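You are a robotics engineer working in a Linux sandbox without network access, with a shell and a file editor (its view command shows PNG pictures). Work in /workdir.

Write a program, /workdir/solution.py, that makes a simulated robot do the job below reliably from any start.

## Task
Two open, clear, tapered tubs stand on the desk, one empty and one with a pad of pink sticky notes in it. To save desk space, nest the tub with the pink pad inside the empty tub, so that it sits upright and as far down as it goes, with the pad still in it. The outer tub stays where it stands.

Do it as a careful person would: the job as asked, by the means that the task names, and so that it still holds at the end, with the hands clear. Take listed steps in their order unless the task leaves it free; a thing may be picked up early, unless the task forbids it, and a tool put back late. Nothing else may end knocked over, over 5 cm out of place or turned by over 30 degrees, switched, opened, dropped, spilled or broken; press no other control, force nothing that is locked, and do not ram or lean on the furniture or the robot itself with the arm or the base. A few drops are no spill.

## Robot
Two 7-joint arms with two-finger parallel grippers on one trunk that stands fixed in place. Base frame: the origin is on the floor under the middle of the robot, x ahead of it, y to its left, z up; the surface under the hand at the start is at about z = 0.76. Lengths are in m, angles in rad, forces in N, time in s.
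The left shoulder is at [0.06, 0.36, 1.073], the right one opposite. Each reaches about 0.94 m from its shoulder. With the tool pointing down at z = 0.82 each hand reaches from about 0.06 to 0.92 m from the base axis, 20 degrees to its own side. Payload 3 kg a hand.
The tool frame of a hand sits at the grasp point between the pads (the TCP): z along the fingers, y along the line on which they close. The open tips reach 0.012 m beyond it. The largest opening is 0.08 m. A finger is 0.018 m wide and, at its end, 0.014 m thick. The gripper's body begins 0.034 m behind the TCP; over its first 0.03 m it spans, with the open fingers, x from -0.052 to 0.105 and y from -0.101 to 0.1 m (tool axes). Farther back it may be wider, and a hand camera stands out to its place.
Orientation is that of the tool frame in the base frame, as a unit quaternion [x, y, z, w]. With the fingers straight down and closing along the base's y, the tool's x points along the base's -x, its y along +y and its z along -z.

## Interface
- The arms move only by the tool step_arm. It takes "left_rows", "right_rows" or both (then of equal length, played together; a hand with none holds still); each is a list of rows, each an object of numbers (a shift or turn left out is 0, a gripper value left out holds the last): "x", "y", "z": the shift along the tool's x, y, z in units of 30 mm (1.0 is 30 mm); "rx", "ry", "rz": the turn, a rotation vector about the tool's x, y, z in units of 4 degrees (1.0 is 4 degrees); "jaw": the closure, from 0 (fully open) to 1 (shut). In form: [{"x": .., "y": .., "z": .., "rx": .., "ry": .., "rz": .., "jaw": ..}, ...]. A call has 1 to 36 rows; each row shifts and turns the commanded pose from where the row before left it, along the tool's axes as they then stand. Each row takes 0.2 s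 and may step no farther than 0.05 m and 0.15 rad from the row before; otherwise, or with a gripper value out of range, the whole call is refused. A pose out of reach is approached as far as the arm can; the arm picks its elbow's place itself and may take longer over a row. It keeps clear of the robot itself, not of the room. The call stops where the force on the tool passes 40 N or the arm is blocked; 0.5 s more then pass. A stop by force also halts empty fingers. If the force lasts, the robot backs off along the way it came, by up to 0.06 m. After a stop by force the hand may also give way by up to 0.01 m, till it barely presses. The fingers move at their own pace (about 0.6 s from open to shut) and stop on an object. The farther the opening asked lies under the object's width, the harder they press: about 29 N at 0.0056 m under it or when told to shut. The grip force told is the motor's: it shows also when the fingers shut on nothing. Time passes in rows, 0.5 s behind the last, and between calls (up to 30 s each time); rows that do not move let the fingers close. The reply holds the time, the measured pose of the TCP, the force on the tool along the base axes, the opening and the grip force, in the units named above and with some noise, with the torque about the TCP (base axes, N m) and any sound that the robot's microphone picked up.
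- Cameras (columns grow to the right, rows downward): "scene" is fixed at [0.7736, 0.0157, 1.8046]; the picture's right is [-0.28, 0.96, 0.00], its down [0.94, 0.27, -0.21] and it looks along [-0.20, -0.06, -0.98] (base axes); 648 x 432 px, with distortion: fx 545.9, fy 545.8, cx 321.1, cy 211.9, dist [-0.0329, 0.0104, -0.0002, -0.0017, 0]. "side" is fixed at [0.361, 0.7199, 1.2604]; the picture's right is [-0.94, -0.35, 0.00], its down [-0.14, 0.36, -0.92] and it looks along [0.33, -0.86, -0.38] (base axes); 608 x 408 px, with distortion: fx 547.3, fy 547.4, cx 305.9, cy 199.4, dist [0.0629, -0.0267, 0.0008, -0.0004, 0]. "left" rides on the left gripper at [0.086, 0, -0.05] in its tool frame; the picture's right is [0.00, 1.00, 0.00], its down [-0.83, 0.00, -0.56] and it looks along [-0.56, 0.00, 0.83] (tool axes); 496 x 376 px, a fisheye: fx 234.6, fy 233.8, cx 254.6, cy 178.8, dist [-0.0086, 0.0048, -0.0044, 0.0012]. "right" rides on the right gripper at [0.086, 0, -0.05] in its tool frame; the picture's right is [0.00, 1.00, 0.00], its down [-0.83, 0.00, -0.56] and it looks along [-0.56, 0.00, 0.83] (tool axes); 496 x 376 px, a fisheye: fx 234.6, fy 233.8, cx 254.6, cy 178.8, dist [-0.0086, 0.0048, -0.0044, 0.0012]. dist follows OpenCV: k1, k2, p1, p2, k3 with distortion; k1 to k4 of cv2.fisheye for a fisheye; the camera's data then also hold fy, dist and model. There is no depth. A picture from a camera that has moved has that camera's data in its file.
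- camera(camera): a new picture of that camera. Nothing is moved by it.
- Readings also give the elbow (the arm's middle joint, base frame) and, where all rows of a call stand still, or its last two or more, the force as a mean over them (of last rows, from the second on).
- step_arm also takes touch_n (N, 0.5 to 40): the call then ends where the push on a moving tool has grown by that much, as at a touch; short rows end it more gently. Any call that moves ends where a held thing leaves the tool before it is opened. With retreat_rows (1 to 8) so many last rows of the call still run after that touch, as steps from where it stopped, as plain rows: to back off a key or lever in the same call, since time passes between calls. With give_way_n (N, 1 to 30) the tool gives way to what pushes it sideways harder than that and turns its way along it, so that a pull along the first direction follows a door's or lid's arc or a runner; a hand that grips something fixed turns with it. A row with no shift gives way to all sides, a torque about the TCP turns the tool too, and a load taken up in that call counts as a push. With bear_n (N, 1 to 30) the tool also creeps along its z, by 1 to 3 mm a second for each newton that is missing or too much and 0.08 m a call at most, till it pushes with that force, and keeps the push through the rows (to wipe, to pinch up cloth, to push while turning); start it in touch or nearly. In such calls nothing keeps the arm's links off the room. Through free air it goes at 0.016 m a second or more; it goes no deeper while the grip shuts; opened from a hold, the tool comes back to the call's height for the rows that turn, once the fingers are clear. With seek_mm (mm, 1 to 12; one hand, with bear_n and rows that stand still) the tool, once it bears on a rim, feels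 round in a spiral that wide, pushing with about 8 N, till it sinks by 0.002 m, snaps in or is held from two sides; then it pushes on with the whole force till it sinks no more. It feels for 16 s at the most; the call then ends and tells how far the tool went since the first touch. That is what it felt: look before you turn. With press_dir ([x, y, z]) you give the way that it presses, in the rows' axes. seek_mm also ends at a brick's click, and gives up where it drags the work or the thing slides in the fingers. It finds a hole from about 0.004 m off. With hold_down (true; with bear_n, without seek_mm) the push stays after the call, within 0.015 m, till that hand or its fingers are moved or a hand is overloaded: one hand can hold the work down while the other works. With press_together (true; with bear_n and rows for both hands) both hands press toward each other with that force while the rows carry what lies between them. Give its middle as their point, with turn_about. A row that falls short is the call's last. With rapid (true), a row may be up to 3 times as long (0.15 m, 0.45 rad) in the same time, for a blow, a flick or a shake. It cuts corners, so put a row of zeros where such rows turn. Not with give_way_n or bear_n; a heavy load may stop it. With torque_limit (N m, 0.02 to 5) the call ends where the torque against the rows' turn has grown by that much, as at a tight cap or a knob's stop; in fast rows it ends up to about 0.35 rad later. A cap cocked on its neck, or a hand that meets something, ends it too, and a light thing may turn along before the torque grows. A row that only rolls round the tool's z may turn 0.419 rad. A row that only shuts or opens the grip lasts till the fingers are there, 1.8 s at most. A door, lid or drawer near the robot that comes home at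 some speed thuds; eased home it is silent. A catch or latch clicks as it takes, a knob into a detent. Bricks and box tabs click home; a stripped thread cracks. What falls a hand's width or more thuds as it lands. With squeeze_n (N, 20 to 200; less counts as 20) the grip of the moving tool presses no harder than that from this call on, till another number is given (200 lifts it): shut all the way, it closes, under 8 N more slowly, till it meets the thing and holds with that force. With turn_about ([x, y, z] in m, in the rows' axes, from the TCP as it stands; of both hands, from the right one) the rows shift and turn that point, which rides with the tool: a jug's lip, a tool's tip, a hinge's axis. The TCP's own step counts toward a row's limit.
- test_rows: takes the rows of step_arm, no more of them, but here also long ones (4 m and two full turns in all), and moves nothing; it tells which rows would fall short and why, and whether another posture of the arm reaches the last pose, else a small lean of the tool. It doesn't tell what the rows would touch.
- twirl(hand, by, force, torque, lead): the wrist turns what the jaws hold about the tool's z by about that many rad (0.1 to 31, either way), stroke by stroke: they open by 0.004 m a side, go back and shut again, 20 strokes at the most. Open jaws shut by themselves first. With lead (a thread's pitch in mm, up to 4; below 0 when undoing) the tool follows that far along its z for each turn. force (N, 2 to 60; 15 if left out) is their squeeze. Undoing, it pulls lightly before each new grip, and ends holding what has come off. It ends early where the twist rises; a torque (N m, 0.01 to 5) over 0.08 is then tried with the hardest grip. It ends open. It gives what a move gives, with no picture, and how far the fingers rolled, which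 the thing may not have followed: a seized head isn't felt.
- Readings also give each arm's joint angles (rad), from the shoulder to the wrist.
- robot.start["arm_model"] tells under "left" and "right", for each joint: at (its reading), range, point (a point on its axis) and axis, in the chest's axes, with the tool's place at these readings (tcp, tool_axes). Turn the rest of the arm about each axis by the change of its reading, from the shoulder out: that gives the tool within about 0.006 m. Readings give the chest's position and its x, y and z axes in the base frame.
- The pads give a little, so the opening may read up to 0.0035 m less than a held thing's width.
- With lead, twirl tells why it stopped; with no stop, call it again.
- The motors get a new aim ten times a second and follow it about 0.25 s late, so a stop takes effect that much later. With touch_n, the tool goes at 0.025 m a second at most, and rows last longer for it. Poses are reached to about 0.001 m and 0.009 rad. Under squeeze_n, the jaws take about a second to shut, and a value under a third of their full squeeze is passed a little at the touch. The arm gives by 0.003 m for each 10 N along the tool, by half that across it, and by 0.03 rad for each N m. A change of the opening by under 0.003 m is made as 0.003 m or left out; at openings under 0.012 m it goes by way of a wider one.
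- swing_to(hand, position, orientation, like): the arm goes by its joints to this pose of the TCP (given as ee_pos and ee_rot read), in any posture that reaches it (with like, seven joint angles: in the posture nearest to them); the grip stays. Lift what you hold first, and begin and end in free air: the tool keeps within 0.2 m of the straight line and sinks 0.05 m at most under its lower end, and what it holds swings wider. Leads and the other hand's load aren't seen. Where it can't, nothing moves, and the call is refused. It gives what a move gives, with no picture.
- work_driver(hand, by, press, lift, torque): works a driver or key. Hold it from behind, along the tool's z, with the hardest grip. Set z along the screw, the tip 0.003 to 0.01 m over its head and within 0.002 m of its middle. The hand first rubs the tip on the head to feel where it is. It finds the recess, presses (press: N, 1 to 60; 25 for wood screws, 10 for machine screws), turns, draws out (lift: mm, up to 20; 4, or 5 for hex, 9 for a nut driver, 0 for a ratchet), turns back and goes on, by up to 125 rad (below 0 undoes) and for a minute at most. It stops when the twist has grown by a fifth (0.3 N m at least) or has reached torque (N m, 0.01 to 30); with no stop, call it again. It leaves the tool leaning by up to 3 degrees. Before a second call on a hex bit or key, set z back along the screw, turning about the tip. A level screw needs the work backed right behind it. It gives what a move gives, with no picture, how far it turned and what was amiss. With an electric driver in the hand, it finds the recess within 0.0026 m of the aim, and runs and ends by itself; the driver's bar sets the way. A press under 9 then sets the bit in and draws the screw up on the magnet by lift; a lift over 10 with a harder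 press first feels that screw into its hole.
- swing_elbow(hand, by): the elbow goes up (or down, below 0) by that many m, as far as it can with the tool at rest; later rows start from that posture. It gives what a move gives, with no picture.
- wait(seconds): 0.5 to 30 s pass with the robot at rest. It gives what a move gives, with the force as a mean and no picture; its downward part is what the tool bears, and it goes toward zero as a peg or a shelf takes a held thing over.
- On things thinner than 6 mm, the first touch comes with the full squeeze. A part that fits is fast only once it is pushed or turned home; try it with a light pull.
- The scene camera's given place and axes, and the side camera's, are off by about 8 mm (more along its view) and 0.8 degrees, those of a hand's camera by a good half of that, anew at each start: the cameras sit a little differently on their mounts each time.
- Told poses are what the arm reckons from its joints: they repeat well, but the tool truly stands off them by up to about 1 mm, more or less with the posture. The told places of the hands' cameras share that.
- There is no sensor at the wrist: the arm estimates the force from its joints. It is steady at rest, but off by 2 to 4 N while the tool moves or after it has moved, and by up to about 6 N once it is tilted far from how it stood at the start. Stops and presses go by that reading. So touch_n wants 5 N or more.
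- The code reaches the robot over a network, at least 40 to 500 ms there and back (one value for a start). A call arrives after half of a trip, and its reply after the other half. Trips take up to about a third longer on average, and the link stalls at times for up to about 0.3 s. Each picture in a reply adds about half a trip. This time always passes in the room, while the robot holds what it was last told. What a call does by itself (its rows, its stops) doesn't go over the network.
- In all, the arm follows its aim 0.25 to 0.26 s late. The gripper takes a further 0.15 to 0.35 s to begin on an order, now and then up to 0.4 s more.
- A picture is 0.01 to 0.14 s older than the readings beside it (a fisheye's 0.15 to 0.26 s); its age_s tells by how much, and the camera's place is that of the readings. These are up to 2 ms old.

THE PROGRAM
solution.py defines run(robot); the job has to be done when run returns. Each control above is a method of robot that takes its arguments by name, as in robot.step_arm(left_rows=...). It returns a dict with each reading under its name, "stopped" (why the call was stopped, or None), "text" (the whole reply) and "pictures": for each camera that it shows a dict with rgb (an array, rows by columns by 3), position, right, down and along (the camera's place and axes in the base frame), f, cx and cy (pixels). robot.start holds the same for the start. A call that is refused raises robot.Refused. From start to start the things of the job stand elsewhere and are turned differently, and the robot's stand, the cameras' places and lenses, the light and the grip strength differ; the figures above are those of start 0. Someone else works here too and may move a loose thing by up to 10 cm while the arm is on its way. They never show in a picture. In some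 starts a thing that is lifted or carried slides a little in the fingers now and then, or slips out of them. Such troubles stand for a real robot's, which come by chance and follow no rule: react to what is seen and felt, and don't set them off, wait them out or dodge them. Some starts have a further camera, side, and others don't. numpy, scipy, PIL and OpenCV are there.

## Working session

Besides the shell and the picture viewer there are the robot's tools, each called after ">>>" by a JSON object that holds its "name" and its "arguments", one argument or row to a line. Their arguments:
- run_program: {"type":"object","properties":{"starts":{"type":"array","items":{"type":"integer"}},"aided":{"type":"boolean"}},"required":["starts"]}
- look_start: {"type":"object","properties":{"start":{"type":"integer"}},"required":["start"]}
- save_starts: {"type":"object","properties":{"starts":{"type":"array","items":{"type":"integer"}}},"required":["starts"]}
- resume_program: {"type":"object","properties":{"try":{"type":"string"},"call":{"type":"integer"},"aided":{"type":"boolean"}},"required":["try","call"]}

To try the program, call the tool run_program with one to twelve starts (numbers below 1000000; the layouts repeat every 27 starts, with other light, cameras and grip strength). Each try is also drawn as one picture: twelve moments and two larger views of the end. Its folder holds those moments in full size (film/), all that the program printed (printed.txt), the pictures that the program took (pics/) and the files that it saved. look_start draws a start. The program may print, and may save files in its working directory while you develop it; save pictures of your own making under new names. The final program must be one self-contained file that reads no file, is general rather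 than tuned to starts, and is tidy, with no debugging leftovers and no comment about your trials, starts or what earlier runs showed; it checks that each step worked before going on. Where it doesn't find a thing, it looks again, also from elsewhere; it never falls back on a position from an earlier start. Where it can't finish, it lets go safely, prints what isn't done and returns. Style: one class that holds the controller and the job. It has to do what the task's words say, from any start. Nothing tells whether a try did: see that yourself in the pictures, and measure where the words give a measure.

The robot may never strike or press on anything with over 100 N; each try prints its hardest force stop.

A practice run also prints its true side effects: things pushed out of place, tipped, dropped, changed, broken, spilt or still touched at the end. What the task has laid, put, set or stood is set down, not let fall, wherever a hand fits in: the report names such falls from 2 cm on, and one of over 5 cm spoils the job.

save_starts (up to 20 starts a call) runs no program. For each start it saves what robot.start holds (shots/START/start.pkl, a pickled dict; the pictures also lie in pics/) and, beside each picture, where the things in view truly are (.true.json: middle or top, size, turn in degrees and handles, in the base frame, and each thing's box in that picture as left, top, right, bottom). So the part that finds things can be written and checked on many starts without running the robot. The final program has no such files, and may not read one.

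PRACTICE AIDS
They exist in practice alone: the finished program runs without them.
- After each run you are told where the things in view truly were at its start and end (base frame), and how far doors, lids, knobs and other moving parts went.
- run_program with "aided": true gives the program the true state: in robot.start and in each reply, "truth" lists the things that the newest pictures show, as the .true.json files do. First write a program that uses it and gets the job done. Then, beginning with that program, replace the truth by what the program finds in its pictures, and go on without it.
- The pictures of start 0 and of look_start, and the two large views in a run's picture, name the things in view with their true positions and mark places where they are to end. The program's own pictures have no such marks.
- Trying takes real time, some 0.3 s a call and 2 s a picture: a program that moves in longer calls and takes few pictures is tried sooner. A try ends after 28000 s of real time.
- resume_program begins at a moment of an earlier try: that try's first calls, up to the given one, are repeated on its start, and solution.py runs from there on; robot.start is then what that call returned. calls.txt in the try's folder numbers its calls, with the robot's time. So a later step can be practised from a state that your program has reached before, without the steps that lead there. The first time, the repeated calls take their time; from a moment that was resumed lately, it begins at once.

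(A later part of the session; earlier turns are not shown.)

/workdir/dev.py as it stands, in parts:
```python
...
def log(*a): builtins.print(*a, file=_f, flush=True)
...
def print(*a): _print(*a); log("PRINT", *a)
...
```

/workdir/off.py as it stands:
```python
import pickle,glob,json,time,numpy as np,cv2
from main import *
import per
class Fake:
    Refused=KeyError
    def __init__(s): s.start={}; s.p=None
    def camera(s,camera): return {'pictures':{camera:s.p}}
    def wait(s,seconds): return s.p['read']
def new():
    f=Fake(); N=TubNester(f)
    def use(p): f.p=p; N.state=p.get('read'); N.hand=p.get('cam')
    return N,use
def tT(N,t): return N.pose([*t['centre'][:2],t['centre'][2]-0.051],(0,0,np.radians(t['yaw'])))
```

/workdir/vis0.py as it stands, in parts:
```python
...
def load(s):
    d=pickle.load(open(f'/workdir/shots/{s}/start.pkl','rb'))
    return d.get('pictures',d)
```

View /workdir/runs/013_start3/film.png

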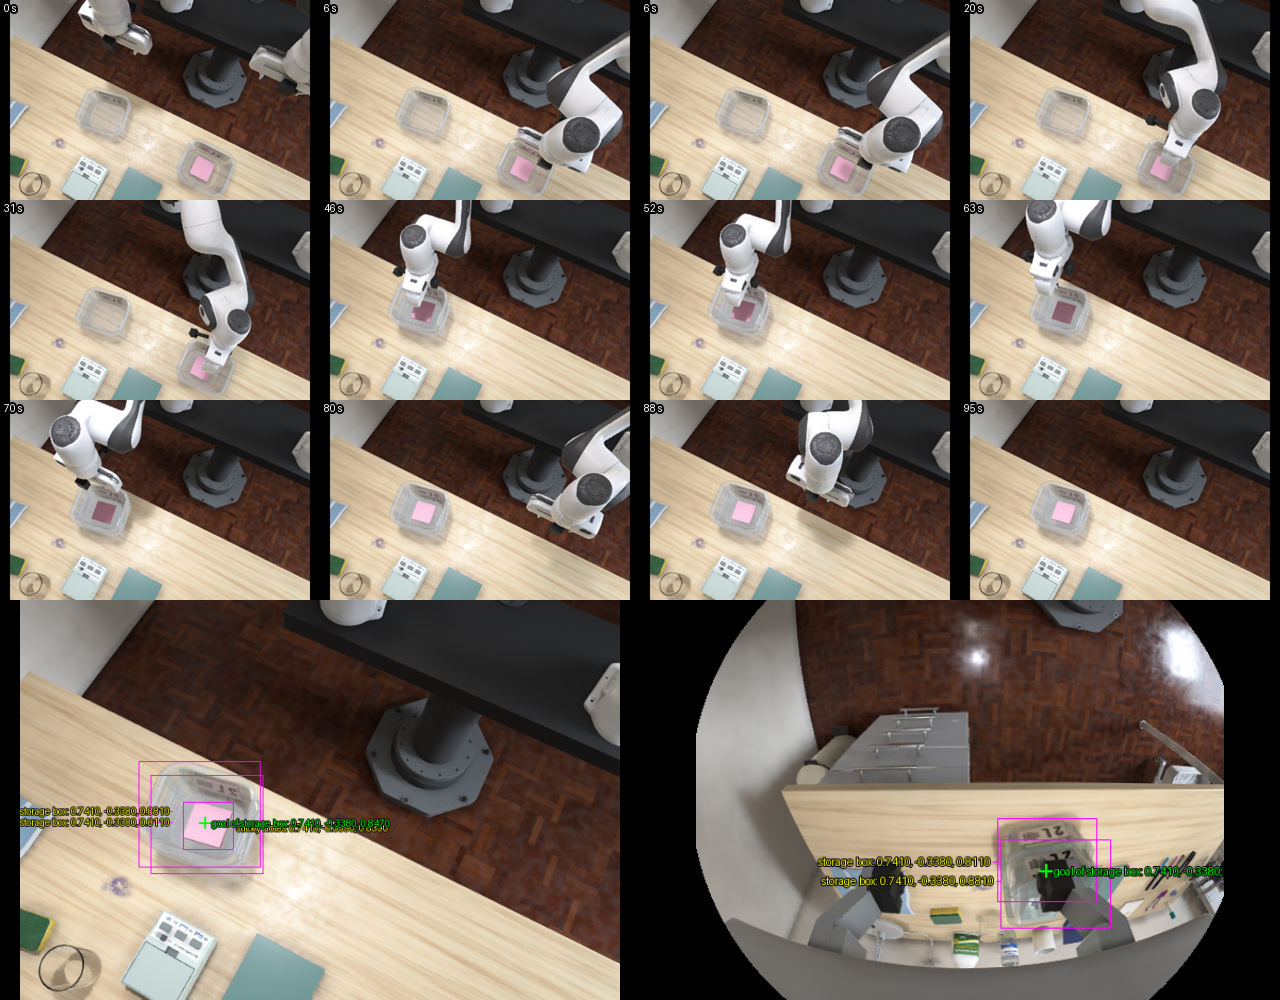

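```bash
cd /workdir && wc -l main.py dev.py off.py && cat main.py
```

```text
  698 main.py
   49 dev.py
   13 off.py
  760 total
"""Nest the clear tub that holds the pink pad inside the empty tub.

Poses are 4 x 4 matrices. The frames of a tub and of the pad in it both have
their origin in the plane of the tub's underside; a tub's x is its long way.
"""

import cv2
import numpy as np
from numpy.linalg import inv, norm
from scipy.spatial.transform import Rotation


class TubNester:
    """Finds the tubs, takes the full one by its wall and seats it in the other."""

    # The things. Outlines are rounded rectangles between two heights.
    DESK = 0.76
    RIM = dict(half=(0.0955, 0.0855), corner=0.045, bottom=0.091, top=0.099, points=96)
    PAD = dict(half=(0.038, 0.038), corner=0.002, bottom=0.004, top=0.014, points=48)
    TAPER = np.radians(9.3)
    SEAT = 0.0695  # a nested tub rests on its ribs this far above the outer one

    # The robot.
    SIDES = {"left": 1, "right": -1}
    SHOULDER = np.array([0.06, 0.36, 1.073])
    MAX_STRETCH = 0.712
    MAX_WRIST = 2.6
    AJAR = 0.25

    # The job.
    HOVER = 0.135  # a carried tub's underside clears the other's rim
    ENTRY = 0.085  # inside the outer tub, still clear of its walls
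    PLAY = 0.009  # room to each side at that height
    PEEKS = (0.08, 0.06, 0.04)  # sideways shifts that uncover the outer rim
    APART = 0.25
    ATTEMPTS = 7

    # How far a fit may stray from its guess: x, y, z and the turns about them.
    FREE = (0.02, 0.02, 0.02, 0.2, 0.2, 0.2)
    LEVEL = (0.02, 0.02, 0.01, 0.005, 0.005, 0.2)
    FLAT = (0.02, 0.02, 0.0005, 0.002, 0.002, 0.2)

    def __init__(self, robot):
        self.robot = robot
        self.state = robot.start
        self.camera_shift = {hand: np.zeros(3) for hand in self.SIDES}
        self.desk_tone = {}
        self.failures = {}
        self.hand = "right"
        self.outer = None  # the empty tub, as last seen
        self.home = None  # where the full tub last stood on the desk
        self.grasped = None  # the held tub in the tool frame, as it was taken
        self.held = None  # the same, as last seen
        self.held_pad = None

    # ---------------------------------------------------------------- geometry

    @staticmethod
    def pose(position=(0, 0, 0), turn=(0, 0, 0)):
        pose = np.eye(4)
        pose[:3, :3] = Rotation.from_rotvec(turn).as_matrix()
        pose[:3, 3] = position
        return pose

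    @staticmethod
    def turn_of(pose):
        return Rotation.from_matrix(pose[:3, :3]).as_rotvec()

    @staticmethod
    def apply(pose, points):
        return np.asarray(points) @ pose[:3, :3].T + pose[:3, 3]

    @staticmethod
    def wrap(angle):
        return (angle + np.pi) % (2 * np.pi) - np.pi

    @staticmethod
    def yaw(pose):
        return np.arctan2(pose[1, 0], pose[0, 0])

    @staticmethod
    def tilt(pose):
        return np.degrees(np.arccos(min(pose[2, 2], 1.0)))

    @staticmethod
    def gap(first, second):
        return norm(first[:2, 3] - second[:2, 3])

    def height(self, pose):
        return pose[2, 3] - self.DESK

    def upright(self, pose, height=0.0):
        """The same place and heading, level and this far above the desk."""
        return self.pose((*pose[:2, 3], self.DESK + height), (0, 0, self.yaw(pose)))

    def nudged(self, pose, change):
        """The pose shifted, and turned about its own origin, along the base axes."""
        result = self.pose(turn=change[3:]) @ pose
        result[:3, 3] = pose[:3, 3] + change[:3]
        return result

    def differs(self, first, second, distance, degrees):
        step = inv(first) @ second
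        return norm(step[:3, 3]) > distance or norm(self.turn_of(step)) > np.radians(degrees)

    # ------------------------------------------------------------------ vision

    def picture(self, camera):
        picture = dict(self.robot.camera(camera=camera)["pictures"][camera])
        if camera in self.SIDES:
            shift = self.tool(camera)[:3, :3] @ self.camera_shift[camera]
            picture["position"] = picture["position"] + shift
        if camera not in self.desk_tone:
            x, y = np.meshgrid(np.arange(0.55, 1.0, 0.005), np.arange(-0.6, 0.6, 0.005))
            pixels = self.project(picture, np.dstack([x, y, np.full_like(x, self.DESK)]))
            tones = self.sample(self.contrast(picture, self.RIM), pixels)
            tally, bins = np.histogram(tones[np.isfinite(tones)], np.arange(-0.5, 1.5, 0.02))
            self.desk_tone[camera] = bins[np.convolve(tally, np.ones(5), "same").argmax()]
        picture["desk_tone"] = self.desk_tone[camera]
        return picture

    @staticmethod
    def project(picture, points):
        rays = points - picture["position"]
        x, y, z = (rays @ picture[axis] for axis in ("right", "down", "along"))
        k = picture["dist"]
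        if picture["model"] == "fisheye":
            radius = np.hypot(x, y) + 1e-12
            angle = np.arctan2(radius, z)
            scale = angle * np.polyval([*k[::-1], 1], np.minimum(angle**2, 1.5)) / radius
            u, v = x * scale, y * scale
        else:
            x, y = x / z, y / z
            square = x * x + y * y
            scale = np.polyval([k[4], k[1], k[0], 1], np.minimum(square, 1.0))
            u = x * scale + 2 * k[2] * x * y + k[3] * (square + 2 * x * x)
            v = y * scale + 2 * k[3] * x * y + k[2] * (square + 2 * y * y)
        return np.stack([u * picture["f"] + picture["cx"], v * picture["fy"] + picture["cy"]], -1)

    @staticmethod
    def sample(image, pixels):
        grid = pixels.reshape(len(pixels), -1, 2).astype(np.float32)
        values = cv2.remap(image, grid, None, cv2.INTER_LINEAR, borderValue=np.nan)
        return values.reshape(pixels.shape[:-1])

    def contrast(self, picture, shape):
        """An image that rises outward across the shape's outline; NaN where blind.

        Clear plastic greys the warm wood behind it, and the pad is more magenta
        than its surroundings. Colour ratios ignore shadows and colour cast.
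        """
        blurred = cv2.GaussianBlur(picture["rgb"].astype(np.float32), (0, 0), 1.0)
        red, green, blue = cv2.split(np.log(blurred + 12))
        image = red - blue if shape is self.RIM else green - (red + blue) / 2
        if picture["model"] == "fisheye":
            rows, columns = np.indices(image.shape)
            image[np.hypot(columns - picture["cx"], rows - picture["cy"]) > picture["f"]] = np.nan
        if shape is self.RIM and "hidden" in picture:
            image[picture["hidden"]] = np.nan
        return image

    @staticmethod
    def outline(shape):
        """Evenly spaced points on the outline, and their outward normals."""
        radius, count = shape["corner"], shape["points"]
        long, short = np.subtract(shape["half"], radius)
        arc = np.pi * radius / 2
        knots = np.cumsum([0] + [2 * short, arc, 2 * long, arc] * 2)
        run = (np.arange(count) + 0.5) / count * knots[-1]
        angle = np.interp(run, knots, [0, 0, 1, 1, 2, 2, 3, 3, 4]) * np.pi / 2
        x = np.interp(run, knots, [1, 1, 1, -1, -1, -1, -1, 1, 1]) * long
        y = np.interp(run, knots, [-1, 1, 1, 1, 1, -1, -1, -1, -1]) * short
        normals = np.c_[np.cos(angle), np.sin(angle), np.zeros(count)]
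        return np.c_[x, y, np.zeros(count)] + radius * normals, normals

    def hide_held_tub(self, picture):
        """Mark the pixels in which the held tub covers the desk."""
        points, normals = self.outline(self.RIM)
        tub = self.tool(self.hand) @ self.held
        hidden = np.zeros(picture["rgb"].shape[:2], np.uint8)
        for level in ("bottom", "top"):
            edge = self.apply(tub, points + 0.003 * normals + (0, 0, self.RIM[level]))
            cv2.fillPoly(hidden, [self.project(picture, edge).astype(np.int32)], 1)
        picture["hidden"] = hidden > 0

    def search(self, picture, shape, guess, reach, swing=90, skip=(), clear=False):
        """The best match of the outline in the guess's plane, and its score.

        It lies within reach (x, y) and swing (degrees) of the guess, and clear of
        the places in skip. With clear, only what the desk shows through counts.
        """
        cell = 0.003
        core = np.subtract(shape["half"], shape["corner"])
        margin = int((norm(core) + shape["corner"]) / cell) + 3
        counts = [int(extent / cell) + margin for extent in reach]
        x, y = np.meshgrid(*(np.arange(-count, count + 1) * cell for count in counts))
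        level = np.full_like(x, (shape["top"] + shape["bottom"]) / 2)
        places = self.apply(guess, np.dstack([x, y, level]))
        view = self.sample(self.contrast(picture, shape), self.project(picture, places))
        if clear:
            view[view < picture["desk_tone"] - 0.33] = np.nan
        slopes = np.nan_to_num(np.gradient(cv2.GaussianBlur(view, (3, 3), 0.7)))
        slopes /= np.hypot(*slopes) + 0.02

        allowed = (abs(x) <= reach[0]) & (abs(y) <= reach[1])
        for other in skip:
            allowed &= norm(places[..., :2] - other[:2, 3], axis=-1) > 0.12
        ticks = np.arange(-margin, margin + 1) * cell
        stencil = np.dstack(np.meshgrid(ticks, ticks))
        best = (-1.0, guess)
        for angle in np.radians(np.arange(-swing, swing + 1, 6)):
            beyond = abs(stencil @ self.pose(turn=(0, 0, angle))[:2, :2]) - core
            distance = norm(np.maximum(beyond, 0), axis=-1) + np.minimum(beyond.max(-1), 0)
            ring = np.exp(-0.5 * ((distance - shape["corner"]) / 0.002) ** 2)
            kernels = np.gradient(distance, cell) * (ring / ring.sum())
            scores = allowed * sum(
                cv2.filter2D(slope, -1, kernel, borderType=cv2.BORDER_CONSTANT)
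                for slope, kernel in zip(slopes, kernels)
            )
            peak = np.unravel_index(scores.argmax(), scores.shape)
            if scores[peak] > best[0]:
                best = (scores[peak], guess @ self.pose((x[peak], y[peak], 0), (0, 0, angle)))
        return best

    def edge_offsets(self, image, pixels, along, across, span):
        """For each outline point: the offset to the edge, its strength, and if it is in view."""
        offsets = np.arange(-span - 1, span + 1.1, 0.5)
        patch = pixels[:, None, None] + offsets[:, None, None] * across[:, None, None]
        profile = self.sample(image, patch + np.arange(-3, 4)[:, None] * along[:, None, None])
        profile = profile.mean(-1)
        rise, offsets = (profile[:, 4:] - profile[:, :-4]) / 2, offsets[2:-2]
        in_view = np.isfinite(rise[:, len(offsets) // 2])
        rise = np.nan_to_num(rise)
        peak = np.argmax(rise * np.exp(-0.5 * (offsets / span) ** 2), axis=1)[:, None]
        top = np.take_along_axis(rise, peak, axis=1)
        weight = np.maximum(rise - top / 2, 0) * (abs(offsets - offsets[peak]) <= 2.5)
        strength = np.clip(top[:, 0] / 0.012 - 0.5, 0, 1) * in_view
        return weight @ offsets / (weight.sum(1) + 1e-9), strength, in_view

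    def refine(self, picture, shape, pose, leeway, tops_only=False):
        """The pose fitted to the edges in the picture; None if they don't bear it out."""
        image = self.contrast(picture, shape)
        ground, normals = self.outline(shape)
        prior = np.diag(np.power(leeway, -2.0))
        moved = np.zeros(6)

        def pixels_of(pose, points):
            return self.project(picture, self.apply(pose, points))

        for span in (14, 9, 6, 4, 3, 3):
            eye = self.apply(inv(pose), picture["position"])
            side_shows = ((eye - ground) * normals).sum(1) > 0
            points = np.c_[ground[:, :2], np.where(side_shows, shape["bottom"], shape["top"])]
            pixels = pixels_of(pose, points)
            along = pixels_of(pose, points + np.cross((0, 0, 0.001), normals)) - pixels
            across = np.c_[-along[:, 1], along[:, 0]] / norm(along, axis=1, keepdims=True)
            offsets, strength, in_view = self.edge_offsets(image, pixels, along, across, span)
            if tops_only:
                strength, in_view = strength * ~side_shows, in_view & ~side_shows
            shifts = [pixels_of(self.nudged(pose, step), points) for step in np.eye(6) * 1e-4]
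            jacobian = ((shifts - pixels) * across).sum(-1).T / 1e-4
            change = np.zeros(6)
            for scale in span / np.array([1, 2, 3, 4, 4]):
                misses = offsets - jacobian @ change
                weighted = jacobian.T * 2 * strength / (1 + (misses / scale) ** 2) ** 2
                pull = weighted @ offsets - prior @ moved
                change = np.linalg.solve(weighted @ jacobian + prior, pull)
            pose, moved = self.nudged(pose, change), moved + change
        backed = normals[(abs(misses) < 1.5) & (strength > 0.5), :2]
        pinned = np.linalg.eigvalsh(backed.T @ backed)[0] > 2
        return pose if pinned and len(backed) > 0.6 * in_view.sum() else None

    def see_pad(self, picture, guess, leeway):
        """The pad near the guess. On the desk its side faces lie in deep shade."""
        _, pad = self.search(picture, self.PAD, guess, (0.03, 0.03), swing=42)
        return self.refine(picture, self.PAD, pad, leeway, tops_only=leeway is self.FLAT)

    def calibrate(self, hand, tub):
        """Correct the hand camera's place by a tub that is known to stand on the desk."""
        self.camera_shift[hand] -= self.tool(hand)[2, :3] * self.height(tub)

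    def see_full_tub(self, hand, guess):
        """The poses of the tub and of the pad in it from above, or None."""
        picture = self.picture(hand)
        planes = (self.upright(guess), self.upright(guess, self.SEAT))
        matches = [self.search(picture, self.PAD, plane, (0.13, 0.13), 42) for plane in planes]
        pad = self.refine(picture, self.PAD, max(matches, key=lambda m: m[0])[1], self.FREE)
        if pad is None:
            return None
        _, tub = self.search(picture, self.RIM, pad, (0.045, 0.045))
        tub = self.refine(picture, self.RIM, tub, (0.02, 0.02, 0.004, 0.03, 0.03, 0.2))
        if tub is None:
            return None
        if abs(self.height(tub)) < 0.02 and self.tilt(tub) < 4:
            self.calibrate(hand, tub)
            self.home = tub = self.upright(tub)
            pad = self.upright(pad)
        if (inv(guess) @ tub)[0, 0] < 0:
            tub = tub @ self.pose(turn=(0, 0, np.pi))
        return tub, pad

    def see_empty_tub(self, hand, guess):
        picture = self.picture(hand)
        _, tub = self.search(picture, self.RIM, guess, (0.11, 0.11), skip=[self.home], clear=True)
        tub = self.refine(picture, self.RIM, tub, self.LEVEL)
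        if tub is None or abs(self.height(tub)) > 0.02:
            return None
        self.calibrate(hand, tub)
        return self.upright(tub)

    def see_held_tub(self):
        """Update how the tub hangs in the fingers, and return the picture used.

        The pad gives the slope and depth of the tub's floor even where it has
        slid about on it; the fingers give the rest.
< truncated lines 321-374 >
... (0, 0, part * spin))
            pose[:3, :3] = pose[:3, :3] @ self.pose(turn=part * lean)[:3, :3] @ start[:3, :3]
            poses.append(pose @ self.pose(np.negative(pivot)))
        return poses

    def follow(self, hand, poses, **guard):
        """Play the poses as rows; returns why that was stopped, or None."""
        rows = []
        for before, after in zip([self.tool(hand), *poses], poses):
            step = inv(before) @ after
            values = [*step[:3, 3] / 0.03, *np.degrees(self.turn_of(step)) / 4]
            rows.append(dict(zip(("x", "y", "z", "rx", "ry", "rz"), map(float, values))))
        for first in range(0, len(rows), 36):
            self.state = self.robot.step_arm(**{f"{hand}_rows": rows[first : first + 36]}, **guard)
            if self.state["stopped"]:
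                break
        return self.state["stopped"]

    def move(self, hand, goal, step=0.045, pivot=(0, 0, 0)):
        for _ in range(2):
            stopped = self.follow(hand, self.route(hand, self.tool(hand), goal, step, pivot))
            if stopped:
                raise RuntimeError(stopped)
            if not self.differs(self.tool(hand), goal, 0.005, 2):
                return
        raise RuntimeError(f"the {hand} hand did not get where it was sent")

    def feel(self, hand, goal, step):
        """Move slowly; returns whether a touch ended the move."""
        poses = self.route(hand, self.tool(hand), goal, step, eased=False)
        return bool(self.follow(hand, poses, touch_n=5))

    def set_jaw(self, hand, closure):
        self.state = self.robot.step_arm(**{f"{hand}_rows": [{"jaw": closure}, {}]})

    def rise(self, hand, height):
        """Lift the tool straight up, if it is lower than this above the desk."""
        tool = self.tool(hand)
        if height - self.height(tool) > 0.005:
            self.move(hand, self.pose((0, 0, height - self.height(tool))) @ tool, 0.025)

    def park(self, hand):
        rest = self.pose((0.42, 0.5 * self.SIDES[hand], 1.1), (0, np.pi, 0))
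        if self.differs(self.tool(hand), rest, 0.02, 10):
            self.move(hand, rest)

    def travel(self, hand, goal):
        """Take the empty hand to a pose above the tubs, with the other out of the way."""
        self.park("left" if hand == "right" else "right")
        self.hand = hand
        self.move(hand, goal)

    def look_down_at(self, place):
        hand = "left" if place[1, 3] > 0 else "right"
        tool = self.pose((place[0, 3] - 0.04, place[1, 3], self.DESK + 0.28), (0, np.pi, 0))
        self.travel(hand, tool)
        return hand

    # ---------------------------------------------------------- finding things

    def views(self):
        """Pictures of the desk, from ever more places."""
        yield self.picture("scene")
        for hand in self.SIDES:
            self.park(hand)
        yield self.picture("scene")
        for y in (0.35, 0.1, -0.1, -0.35):
            yield self.picture(self.look_down_at(self.pose((0.65, y, 0))))

    def spot(self, picture, shape, skip):
        """A likely place of the pad or of a tub on the desk, or None."""
        middle = self.pose((0.7, 0, self.DESK))
        score, place = self.search(picture, shape, middle, (0.25, 0.55), 90, skip, shape is self.RIM)
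        return place if score > 0.42 else None

    def find(self, name, shape, confirm, skip):
        """Spot the thing from afar and confirm it from close by."""
        for picture in self.views():
            place = self.spot(picture, shape, skip)
            if place is not None:
                found = confirm(self.look_down_at(place), place)
                if found is not None:
                    return found
                skip = [*skip, place]
        raise LookupError(f"{name} was not found")

    # ---------------------------------------------------------------- planning

    def grip(self, wall, flip):
        """The tool in the tub's frame, astride a long wall and under its lip."""
        out = self.pose(turn=(0, 0, 0 if wall > 0 else np.pi))
        out = out @ self.pose((0, self.RIM["half"][1] - 0.015, 0.08), (-self.TAPER, 0, 0))
        return out @ self.pose(turn=(0, np.pi, 0) if flip > 0 else (np.pi, 0, 0))

    def lookout(self, tub, grip, inward=0.0):
        """A tool pose above the grip from which the hand camera sees the rim."""
        shift = (0, -inward * np.sign(grip[1, 3]), self.HOVER)
        return tub @ self.pose(shift) @ grip @ self.pose((0.02, 0, 0))

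    def strain(self, hand, poses):
        """The greatest stretch on the way; infinite where the wrist runs out."""
        if max(abs(self.wrist(hand, pose)[1]) for pose in poses) > self.MAX_WRIST:
            return np.inf
        return max(self.stretch(hand, pose) for pose in poses)

    def choose_goal(self, hand, grip, start, place):
        """The cost and pose of the better way round to bring a tub to the place, or None."""
        options = []
        for goal in (place, place @ self.pose(turn=(0, 0, np.pi))):
            end = self.lookout(goal, grip, min(self.PEEKS))
            poses = self.route(hand, start, end, 0.1, inv(grip)[:3, 3], eased=False)
            poses += [start, self.lookout(self.upright(goal, self.SEAT), grip)]
            strain = self.strain(hand, poses)
            if strain < self.MAX_STRETCH:
                peek = self.stretch(hand, self.lookout(goal, grip, max(self.PEEKS)))
                cost = 20 * max(strain, peek, 0.66) + 0.3 * abs(self.spin(hand, start, end))
                options.append((cost, goal))
        return min(options, key=lambda option: option[0], default=None)

    def choose_grip(self, tub, place):
        """The hand and grip that can take the tub to the place, or None."""
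        options = []
        for hand in self.SIDES:
            for wall, flip in ((1, 1), (1, -1), (-1, 1), (-1, -1)):
                grip = self.grip(wall, flip)
                start = self.lookout(tub, grip)
                choice = self.choose_goal(hand, grip, start, place)
                if choice is None:
                    continue
                tool = tub @ grip
                cost = choice[0] + 0.15 * abs(self.spin(hand, self.tool(hand), start))
                cost += self.failures.get((hand, flip), 0) - 50 * tool[2, 3]
                if self.height(tub) == 0:
                    overhang = tub @ self.pose(grip[:3, 3] * 2.2)
                    cost += 10 * (self.gap(overhang, self.outer) < 0.13)
                options.append((cost, hand, flip, grip))
        return min(options, key=lambda option: option[0])[1:] if options else None

    def beside_outer(self, distance):
        """A place on the line from the empty tub to where the full one stood."""
        way = self.home[:3, 3] - self.outer[:3, 3]
        return self.pose(way * (distance / norm(way) - 1)) @ self.home

    # ------------------------------------------------------------------ the job

    def check_hold(self):
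        for _ in range(3):
            self.state = self.robot.wait(seconds=0.5)
            if 0.0015 < self.state[f"{self.hand}_grip_width"] < 0.02:
                return
        self.held = None
        raise RuntimeError("the tub is not in the fingers")

    def pick_up(self, hand, grip, guess):
        self.travel(hand, self.lookout(guess, grip))
        seen = self.see_full_tub(hand, guess)
        if seen is None or self.differs(seen[0], guess, 0.03, 12):
            raise RuntimeError("the tub with the pad is not where it was")
        tub, pad = seen
        self.set_jaw(hand, self.AJAR)
        for above in (0.045, 0.0):
            self.move(hand, tub @ self.pose((0, 0, above)) @ grip, 0.015)
            before = self.see_pad(self.picture(hand), pad, self.FLAT)
            if before is None or self.gap(before, pad) > 0.007:
                raise RuntimeError("the tub moved as the hand came down")
        self.set_jaw(hand, 1.0)
        after = self.see_pad(self.picture(hand), before, self.FLAT)
        if after is None or self.gap(after, before) > 0.02:
            raise RuntimeError("the tub did not come to rest between the fingers")
        self.check_hold()
        tool = self.tool(hand)
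        self.held = self.grasped = inv(tool) @ self.pose(after[:3, 3] - before[:3, 3]) @ tub
        self.held_pad = inv(tool) @ after
        self.rise(hand, self.height(tool) - self.height(tub) + self.HOVER)
        self.see_held_tub()

    def tub(self):
        return self.tool(self.hand) @ self.held

    def carry(self, tool):
        self.move(self.hand, tool, 0.03, self.held[:3, 3])

    def hover(self):
        self.rise(self.hand, self.height(self.tool(self.hand)) - self.height(self.tub()) + self.HOVER)

    def goal_at(self, place):
        choice = self.choose_goal(self.hand, inv(self.held), self.tool(self.hand), place)
        if choice is None:
            raise RuntimeError("the place for the tub is out of reach with this grip")
        return choice[1]

    def sight_outer(self):
        """Look past the held tub at the outer rim; returns where the held tub is to go."""
        for _ in range(4):
            goal, grip = self.goal_at(self.outer), inv(self.held)
            peeks = [self.lookout(goal, grip, inward) for inward in self.PEEKS]
            self.carry(next(p for p in peeks if self.stretch(self.hand, p) < self.MAX_STRETCH))
            picture = self.see_held_tub()
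            self.hide_held_tub(picture)
            _, seen = self.search(picture, self.RIM, goal, (0.11, 0.11), swing=30, clear=True)
            seen = self.refine(picture, self.RIM, seen, self.FLAT)
            if seen is not None:
                self.outer = self.upright(seen)
                if not self.differs(seen, goal, 0.02, 8):
                    return self.outer
            else:
                self.carry(self.upright(self.goal_at(self.home), self.HOVER) @ inv(self.held))
                seen = self.spot(self.picture("scene"), self.RIM, [self.home])
                if seen is None:
                    break
                self.outer = seen
        raise RuntimeError("the empty tub is not where it was")

    def lower_to(self, goal, height, step):
        return self.feel(self.hand, self.upright(goal, height) @ inv(self.held), step)

    def insert(self):
        """One go at bringing the held tub down on its seat; returns whether it is there."""
        goal = self.sight_outer()
        self.carry(self.upright(goal, self.HOVER - 0.015) @ inv(self.held))
        self.lower_to(goal, self.ENTRY, 0.005)
        self.see_held_tub()
        entry = self.upright(goal, self.ENTRY)
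        if self.differs(self.tub(), entry, 0.005, 3):
            return False

        # Using up the play to each side draws the two tubs onto one axis.
        shifts = [np.multiply(axis, self.PLAY * part) for axis in ((1, 0, 0), (0, 1, 0))
                  for part in (0.5, 1, 1, 0.5, 0, -0.5, -1, -1, -0.5, 0)]
        if self.follow(self.hand, [entry @ self.pose(s) @ inv(self.held) for s in shifts]):
            return False

        for _ in range(2):
            touched = self.lower_to(goal, self.SEAT - 0.009, 0.0012)
            if self.height(self.tub()) < self.SEAT + 0.003:
                break
        self.see_held_tub()
        return touched and not self.differs(self.tub(), self.upright(goal, self.SEAT), 0.006, 3.5)

    def release(self):
        """Open the fingers and lift them off; returns where the tub was left."""
        tub = self.tub()
        self.set_jaw(self.hand, self.AJAR)
        self.held = None
        self.rise(self.hand, self.height(tub) + 0.08 + self.HOVER)
        return tub

    def set_down(self, place):
        self.hover()
        self.see_held_tub()
        goal = self.goal_at(place)
        self.carry(self.upright(goal, self.HOVER) @ inv(self.held))
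        self.see_held_tub()
        self.lower_to(goal, 0.012, 0.005)
        if self.height(self.tub()) < 0.018:
            self.lower_to(goal, -0.004, 0.0015)
        if self.height(self.tub()) > 0.018:
            raise RuntimeError("something is in the way of setting the tub down")
        self.release()

    def transfer(self, tub):
        """Move the full tub on; returns its pose where it was left in the empty one."""
        relay = None
        choice = self.choose_grip(tub, self.outer)
        if choice is None:
            relay = self.beside_outer(self.APART)
            choice = self.choose_grip(tub, relay)
        if choice is None:
            raise LookupError("the tubs are out of reach")
        hand, flip, grip = choice
        self.failures[hand, flip] = self.failures.get((hand, flip), 0) + 0.5
        self.pick_up(hand, grip, tub)
        if relay is not None:
            self.set_down(relay)
            return None
        for _ in range(4):
            if self.insert():
                guess = self.release()
                self.move(hand, self.lookout(guess, grip))
                return self.see_full_tub(hand, guess)
            self.hover()
            self.see_held_tub()
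        raise RuntimeError("the tub did not go down onto its seat")

    def recover(self):
        """Put down what is held and get the fingers clear."""
        try:
            if self.held is not None:
                self.check_hold()
                self.set_down(self.beside_outer(max(self.APART, self.gap(self.home, self.outer))))
        except (RuntimeError, self.robot.Refused) as trouble:
            print(f"While putting the tub back: {trouble}.")
            if self.held is not None:
                self.lower_to(self.tub(), -0.004, 0.004)
        self.held = None
        self.set_jaw(self.hand, self.AJAR)
        self.rise(self.hand, 0.28)

    def is_nested(self, tub):
        return abs(self.height(tub) - self.SEAT) < 0.004 and self.tilt(tub) < 3

    def nest(self):
        seen = None
        for _ in range(self.ATTEMPTS):
            try:
                tub, _ = seen or self.find("the tub with the pad", self.PAD, self.see_full_tub, [])
                if self.is_nested(tub):
                    return
                if self.height(tub) < 0.04 or self.outer is None:
                    self.outer = self.find("the empty tub", self.RIM, self.see_empty_tub, [tub])
                seen = None
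                seen = self.transfer(tub)
            except (RuntimeError, self.robot.Refused) as trouble:
                print(f"Starting again: {trouble}.")
                seen = None
                self.recover()
        if seen is None or not self.is_nested(seen[0]):
            raise LookupError("the tub could not be seated")

    def run(self):
        try:
            self.nest()
            print("Done: the tub with the pad sits upright and fully down in the other.")
        except (LookupError, RuntimeError, self.robot.Refused) as trouble:
            print(f"Not done: the tubs are not nested, because {trouble}.")
        self.park(self.hand)


def run(robot):
    TubNester(robot).run()
```

```bash
cd /workdir && cat dev.py off.py
```

```text
import pickle, builtins, traceback
_f = open("log.txt", "w")
def log(*a): builtins.print(*a, file=_f, flush=True)
_print = print
def print(*a): _print(*a); log("PRINT", *a)
def fm(v): return '[' + ' '.join(f'{x:.1f}' for x in v) + ']'
class Spy:
    def __init__(s, r): s.r = r; s.start = r.start; s.Refused = r.Refused; s.truth = r.start.get('truth'); s.pics = []; s.N = None
    def __getattr__(s, n):
        def call(**kw):
            o = getattr(s.r, n)(**kw); s.truth = o.get('truth') or s.truth
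            if n == 'camera':
                import inspect
                p = dict(o['pictures'][kw['camera']]); p.update(cam=kw['camera'], truth=o.get('truth'), tag='/'.join(f.function for f in inspect.stack()[2:5] if f.function not in ('call', 'wrapped')),
                    read={k: v for k, v in s.N.state.items() if k not in ('pictures', 'truth', 'arm_model')}, shift={k: v.copy() for k, v in s.N.camera_shift.items()}, held=s.N.held, grasped=s.N.grasped, held_pad=s.N.held_pad)
                s.pics.append(p)
            elif o.get('stopped'): log('   stop', o['t'], o['stopped'][:90])
            return o
        return call
def run(robot):
    spy = Spy(robot); N = spy.N = TubNester(spy)
    def tubs():
        if not spy.truth: return []
        return [t for t in spy.truth if t['name'] == 'storage box']
    def err(T):
        if T is None: return 'None'
        c = N.apply(T, [0, 0, 0.051]); s = f'z{N.height(T)*1e3:.1f} tilt{N.tilt(T):.1f}'
        if not tubs(): return fm(c * 1e3) + s
        t = min(tubs(), key=lambda t: norm(c - t['centre']))
        ax = N.tool(N.hand)[:3, 0].copy(); ax[2] = 0; ax /= norm(ax); ax = np.array([ax, np.cross([0, 0, -1], ax), [0, 0, 1]])
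        return f"err{fm(ax @ (c - t['centre']) * 1e3)} yaw{np.degrees(N.wrap(2 * (N.yaw(T) - np.radians(t['yaw']))) / 2):.1f} {s}/{t['tilt']}"
    def world(): return ' '.join(f"({t['centre'][0]*1e3:.0f},{t['centre'][1]*1e3:.0f},{t['centre'][2]*1e3:.0f},{t['yaw']:.0f},{t['tilt']})" for t in sorted(tubs(), key=lambda t: (t['centre'][2], t['centre'][1])))
    def hook(name, show):
        f = getattr(N, name)
        def wrapped(*a, **k):
            r = f(*a, **k); log(f"{N.state['t']:.0f}", name, show(r)); return r
        setattr(N, name, wrapped)
    w = lambda: f" w{N.state[N.hand + '_grip_width']*1e3:.1f}"
    hook('see_full_tub', lambda r: (err(r and r[0]) + (f' pad z{N.height(r[1])*1e3:.1f} t{N.tilt(r[1]):.1f} ' if r else '') + world()))
    hook('see_empty_tub', err); hook('sight_outer', lambda r: err(r) + ' ' + world())
    hook('see_held_tub', lambda r: err(N.tub()) + w())
    hook('lower_to', lambda r: f'{r} z{N.height(N.tub())*1e3:.1f} ' + world())
    hook('insert', str); hook('choose_grip', lambda r: r and (r[0], r[1], round(r[2][1, 3], 2))); hook('recover', lambda r: world())
    try: N.run()
    except Exception: log(traceback.format_exc()); raise
    finally:
        log('END', N.state['t'], world()); pickle.dump(spy.pics, open('log.pkl', 'wb'))
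import pickle,glob,json,time,numpy as np,cv2
from main import *
import per
class Fake:
    Refused=KeyError
    def __init__(s): s.start={}; s.p=None
    def camera(s,camera): return {'pictures':{camera:s.p}}
    def wait(s,seconds): return s.p['read']
def new():
    f=Fake(); N=TubNester(f)
    def use(p): f.p=p; N.state=p.get('read'); N.hand=p.get('cam')
    return N,use
def tT(N,t): return N.pose([*t['centre'][:2],t['centre'][2]-0.051],(0,0,np.radians(t['yaw'])))
```

```bash
cd /workdir && sed -n 312,378p main.py; cat runs/013_start3/log.txt; cat runs/013_start0/log.txt
```

```text
        """Update how the tub hangs in the fingers, and return the picture used.

        The pad gives the slope and depth of the tub's floor even where it has
        slid about on it; the fingers give the rest.
        """
        for _ in range(3):
            picture = self.picture(self.hand)
            self.check_hold()
            tool = self.tool(self.hand)
            pad = self.see_pad(picture, tool @ self.held_pad, self.FREE)
            if pad is not None:
                self.held_pad = inv(tool) @ pad
                floor = self.held_pad[:3, 2]
                tub = self.pose(turn=np.cross(self.grasped[:3, 2], floor)) @ self.grasped
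                depth = (self.held_pad[:3, 3] - tub[:3, 3]) @ floor
                self.held = tub @ self.pose((0, 0, depth))
                return picture
        raise RuntimeError("the pad can't be seen in the held tub")

    # ------------------------------------------------------------------ motion

    def tool(self, hand):
        turn = Rotation.from_quat(self.state[f"{hand}_ee_rot"]).as_rotvec()
        return self.pose(self.state[f"{hand}_ee_pos"], turn)

    def from_shoulder(self, hand, tool):
        return tool[:3, 3] - self.SHOULDER * (1, self.SIDES[hand], 1)

    def stretch(self, hand, tool):
        """The distance that the upper arm and the forearm span for this tool pose."""
        axis = tool[:3, 2]
        wrist = self.from_shoulder(hand, tool) - 0.207 * axis
        return np.hypot(norm(np.cross(wrist, axis)) - 0.088, wrist @ axis)

    def wrist(self, hand, tool):
        """The arm's bearing, and its last joint's angle from the middle of its range."""
        x, y, _ = self.from_shoulder(hand, tool)
        bearing = np.arctan2(y, x)
        twist = self.SIDES[hand] * (self.yaw(tool) + np.pi - bearing)
        return bearing, self.wrap(twist + np.pi / 4)

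    def spin(self, hand, start, goal):
        """The turn about the vertical between two poses, the way that the wrist allows."""
        bearing, angle = np.subtract(self.wrist(hand, goal), self.wrist(hand, start))
        return bearing + self.SIDES[hand] * angle

    def route(self, hand, start, goal, step, pivot=(0, 0, 0), eased=True):
        """Poses that take the pivot, a point in the tool frame, straight to its goal."""
        spin = self.spin(hand, start, goal)
        lean = self.turn_of(self.pose(turn=(0, 0, -spin)) @ goal @ inv(start))
        first, last = self.apply(start, pivot), self.apply(goal, pivot)
        angle = abs(spin) + norm(lean)
        length = norm(last - first) + angle * norm(pivot)
        count = int(max(length / step, angle / 0.12) * (1.5 if eased else 1)) + 1
        poses = []
        for part in np.arange(1, count + 1) / count:
            part = part * part * (3 - 2 * part) if eased else part
            pose = self.pose(first + part * (last - first), (0, 0, part * spin))
            pose[:3, :3] = pose[:3, :3] @ self.pose(turn=part * lean)[:3, :3] @ start[:3, :3]
            poses.append(pose @ self.pose(np.negative(pivot)))
        return poses

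    def follow(self, hand, poses, **guard):
        """Play the poses as rows; returns why that was stopped, or None."""
        rows = []
        for before, after in zip([self.tool(hand), *poses], poses):
            step = inv(before) @ after
6 see_full_tub err[-0.0 -9.6 0.0] yaw-0.2 z0.0 tilt0.0/0 pad z0.0 t0.0 (740,-338,811,-80,0) (750,100,811,-90,0)
14 see_empty_tub err[-2.5 0.6 0.0] yaw0.5 z0.0 tilt0.0/0
14 choose_grip ('right', 1, np.float64(-0.07))
20 see_full_tub err[-0.4 0.8 -0.0] yaw0.3 z0.0 tilt0.0/0 pad z0.0 t0.0 (740,-338,811,-80,0) (750,100,811,-90,0)
35 see_held_tub err[0.3 0.9 -3.9] yaw-0.7 z129.1 tilt0.5/1 w3.3
42 see_held_tub err[-0.7 0.4 -5.2] yaw-0.6 z133.8 tilt1.8/1 w3.3
42 sight_outer err[-0.5 0.3 0.0] yaw1.3 z0.0 tilt0.0/0 (740,-338,811,-80,0) (825,-342,950,-79,1)
46 lower_to False z84.9 (740,-338,811,-80,0) (740,-337,901,-78,2)
47 see_held_tub err[-0.0 0.8 -5.7] yaw-0.3 z84.3 tilt0.5/2 w3.3
   stop 57.1 stopped in row 21 (right hand): the force on the tool changed by as much as was asked; the
57 lower_to True z64.1 (741,-338,811,-79,0) (741,-338,881,-79,1)
59 see_held_tub err[-0.1 1.0 -5.0] yaw0.0 z65.0 tilt0.3/1 w3.3
59 insert True
64 see_full_tub None(741,-338,811,-79,0) (741,-338,881,-79,1)
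70 see_full_tub None(741,-338,811,-79,0) (741,-338,881,-79,1)
PRINT Not done: the tubs are not nested, because the tub with the pad was not found.
END 94.5 (741,-338,811,-79,0) (741,-338,881,-79,1)
6 see_full_tub err[1.0 1.1 0.0] yaw0.5 z0.0 tilt0.0/0 pad z0.0 t0.0 (697,-165,811,45,0) (750,200,811,-90,0)
14 see_empty_tub err[-4.9 2.8 -0.0] yaw0.3 z0.0 tilt0.0/0
14 choose_grip ('left', -1, np.float64(-0.07))
22 see_full_tub err[5.1 3.0 0.0] yaw0.4 z0.0 tilt0.0/0 pad z0.0 t0.0 (697,-165,811,45,0) (750,200,811,-90,0)
36 see_held_tub err[4.3 2.3 -1.8] yaw0.4 z132.2 tilt0.7/1 w2.9
42 see_held_tub err[5.0 2.8 -2.2] yaw-0.3 z134.8 tilt0.6/0 w2.9
42 sight_outer err[2.2 1.5 -0.0] yaw-0.4 z0.0 tilt0.0/0 (697,-165,811,45,0) (754,-191,948,-134,0)
48 lower_to False z85.1 (697,-165,811,45,0) (695,-165,898,-135,0)
49 see_held_tub err[4.7 2.2 -1.7] yaw-0.3 z85.3 tilt0.4/0 w2.9
   stop 57.4 stopped in row 17 (left hand): the force on the tool changed by as much as was asked; the 
57 lower_to True z68.6 (695,-166,811,45,0) (695,-166,881,-135,1)
59 see_held_tub err[4.5 2.2 -2.5] yaw-0.3 z68.5 tilt0.1/1 w2.9
59 insert True
63 see_full_tub err[6.5 0.2 1.8] yaw-0.3 z71.8 tilt1.6/1 pad z67.0 t0.1 (695,-166,811,45,0) (695,-167,881,-135,1)
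PRINT Done: the tub with the pad sits upright and fully down in the other.
END 71.0 (695,-166,811,45,0) (695,-167,881,-135,1)
```

```bash
cd /workdir && cat > t9.py <<'E'
from off import *
P=pickle.load(open('runs/013_start3/log.pkl','rb'))
for i,p in enumerate(P): print(i,p['cam'],p['tag'],p['read'].get('t'))
E
python t9.py; cat tile.py show.py
```

```text
0 scene views/find/nest 0.0
1 left see_full_tub/find 5.5
2 scene views/find/nest 5.5
3 right see_empty_tub/find 14.2
4 right see_full_tub/pick_up 19.9
5 right pick_up/transfer/nest 24.8
6 right pick_up/transfer/nest 26.9
7 right pick_up/transfer/nest 29.1
8 right see_held_tub/pick_up 33.1
9 right see_held_tub/sight_outer 40.1
10 right see_held_tub/insert 45.8
11 right see_held_tub/insert 57.1
12 right see_full_tub/transfer 63.5
13 scene views/find/nest 63.5
14 right see_full_tub/find 70.4
15 scene views/find/nest 73.9
16 left views/find/nest 77.0
17 left views/find/nest 80.1
18 right views/find/nest 88.2
19 right views/find/nest 91.4
import cv2, sys, numpy as np, glob
def tile(ims,n,out=None):
    h=max(i.shape[0] for i in ims); w=max(i.shape[1] for i in ims)
    ims=[cv2.copyMakeBorder(i,0,h-i.shape[0],0,w-i.shape[1],cv2.BORDER_CONSTANT) for i in ims]
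    while len(ims)%n: ims.append(ims[0]*0)
    m=np.vstack([np.hstack(ims[i:i+n]) for i in range(0,len(ims),n)])
    if out: cv2.imwrite(out,m)
    return m
if __name__=='__main__':
    sc=float(sys.argv[3])
    tile([cv2.resize(cv2.imread(f),None,fx=sc,fy=sc,interpolation=cv2.INTER_CUBIC if sc>1 else cv2.INTER_AREA) for f in sys.argv[4:]],int(sys.argv[2]),sys.argv[1])
import pickle,sys,cv2,numpy as np
from tile import tile
L=pickle.load(open(f'runs/{sys.argv[1]}/log.pkl','rb'))
tags=sys.argv[3].split(',')
ims=[]
for t in tags:
    for p in L:
        if p['tag']==t and p['cam'] in('left','right'):
            im=cv2.cvtColor(p['rgb'],cv2.COLOR_RGB2BGR).copy(); cv2.putText(im,t,(5,15),0,0.5,(0,255,255)); ims.append(im); break
tile(ims,3,sys.argv[2])
```

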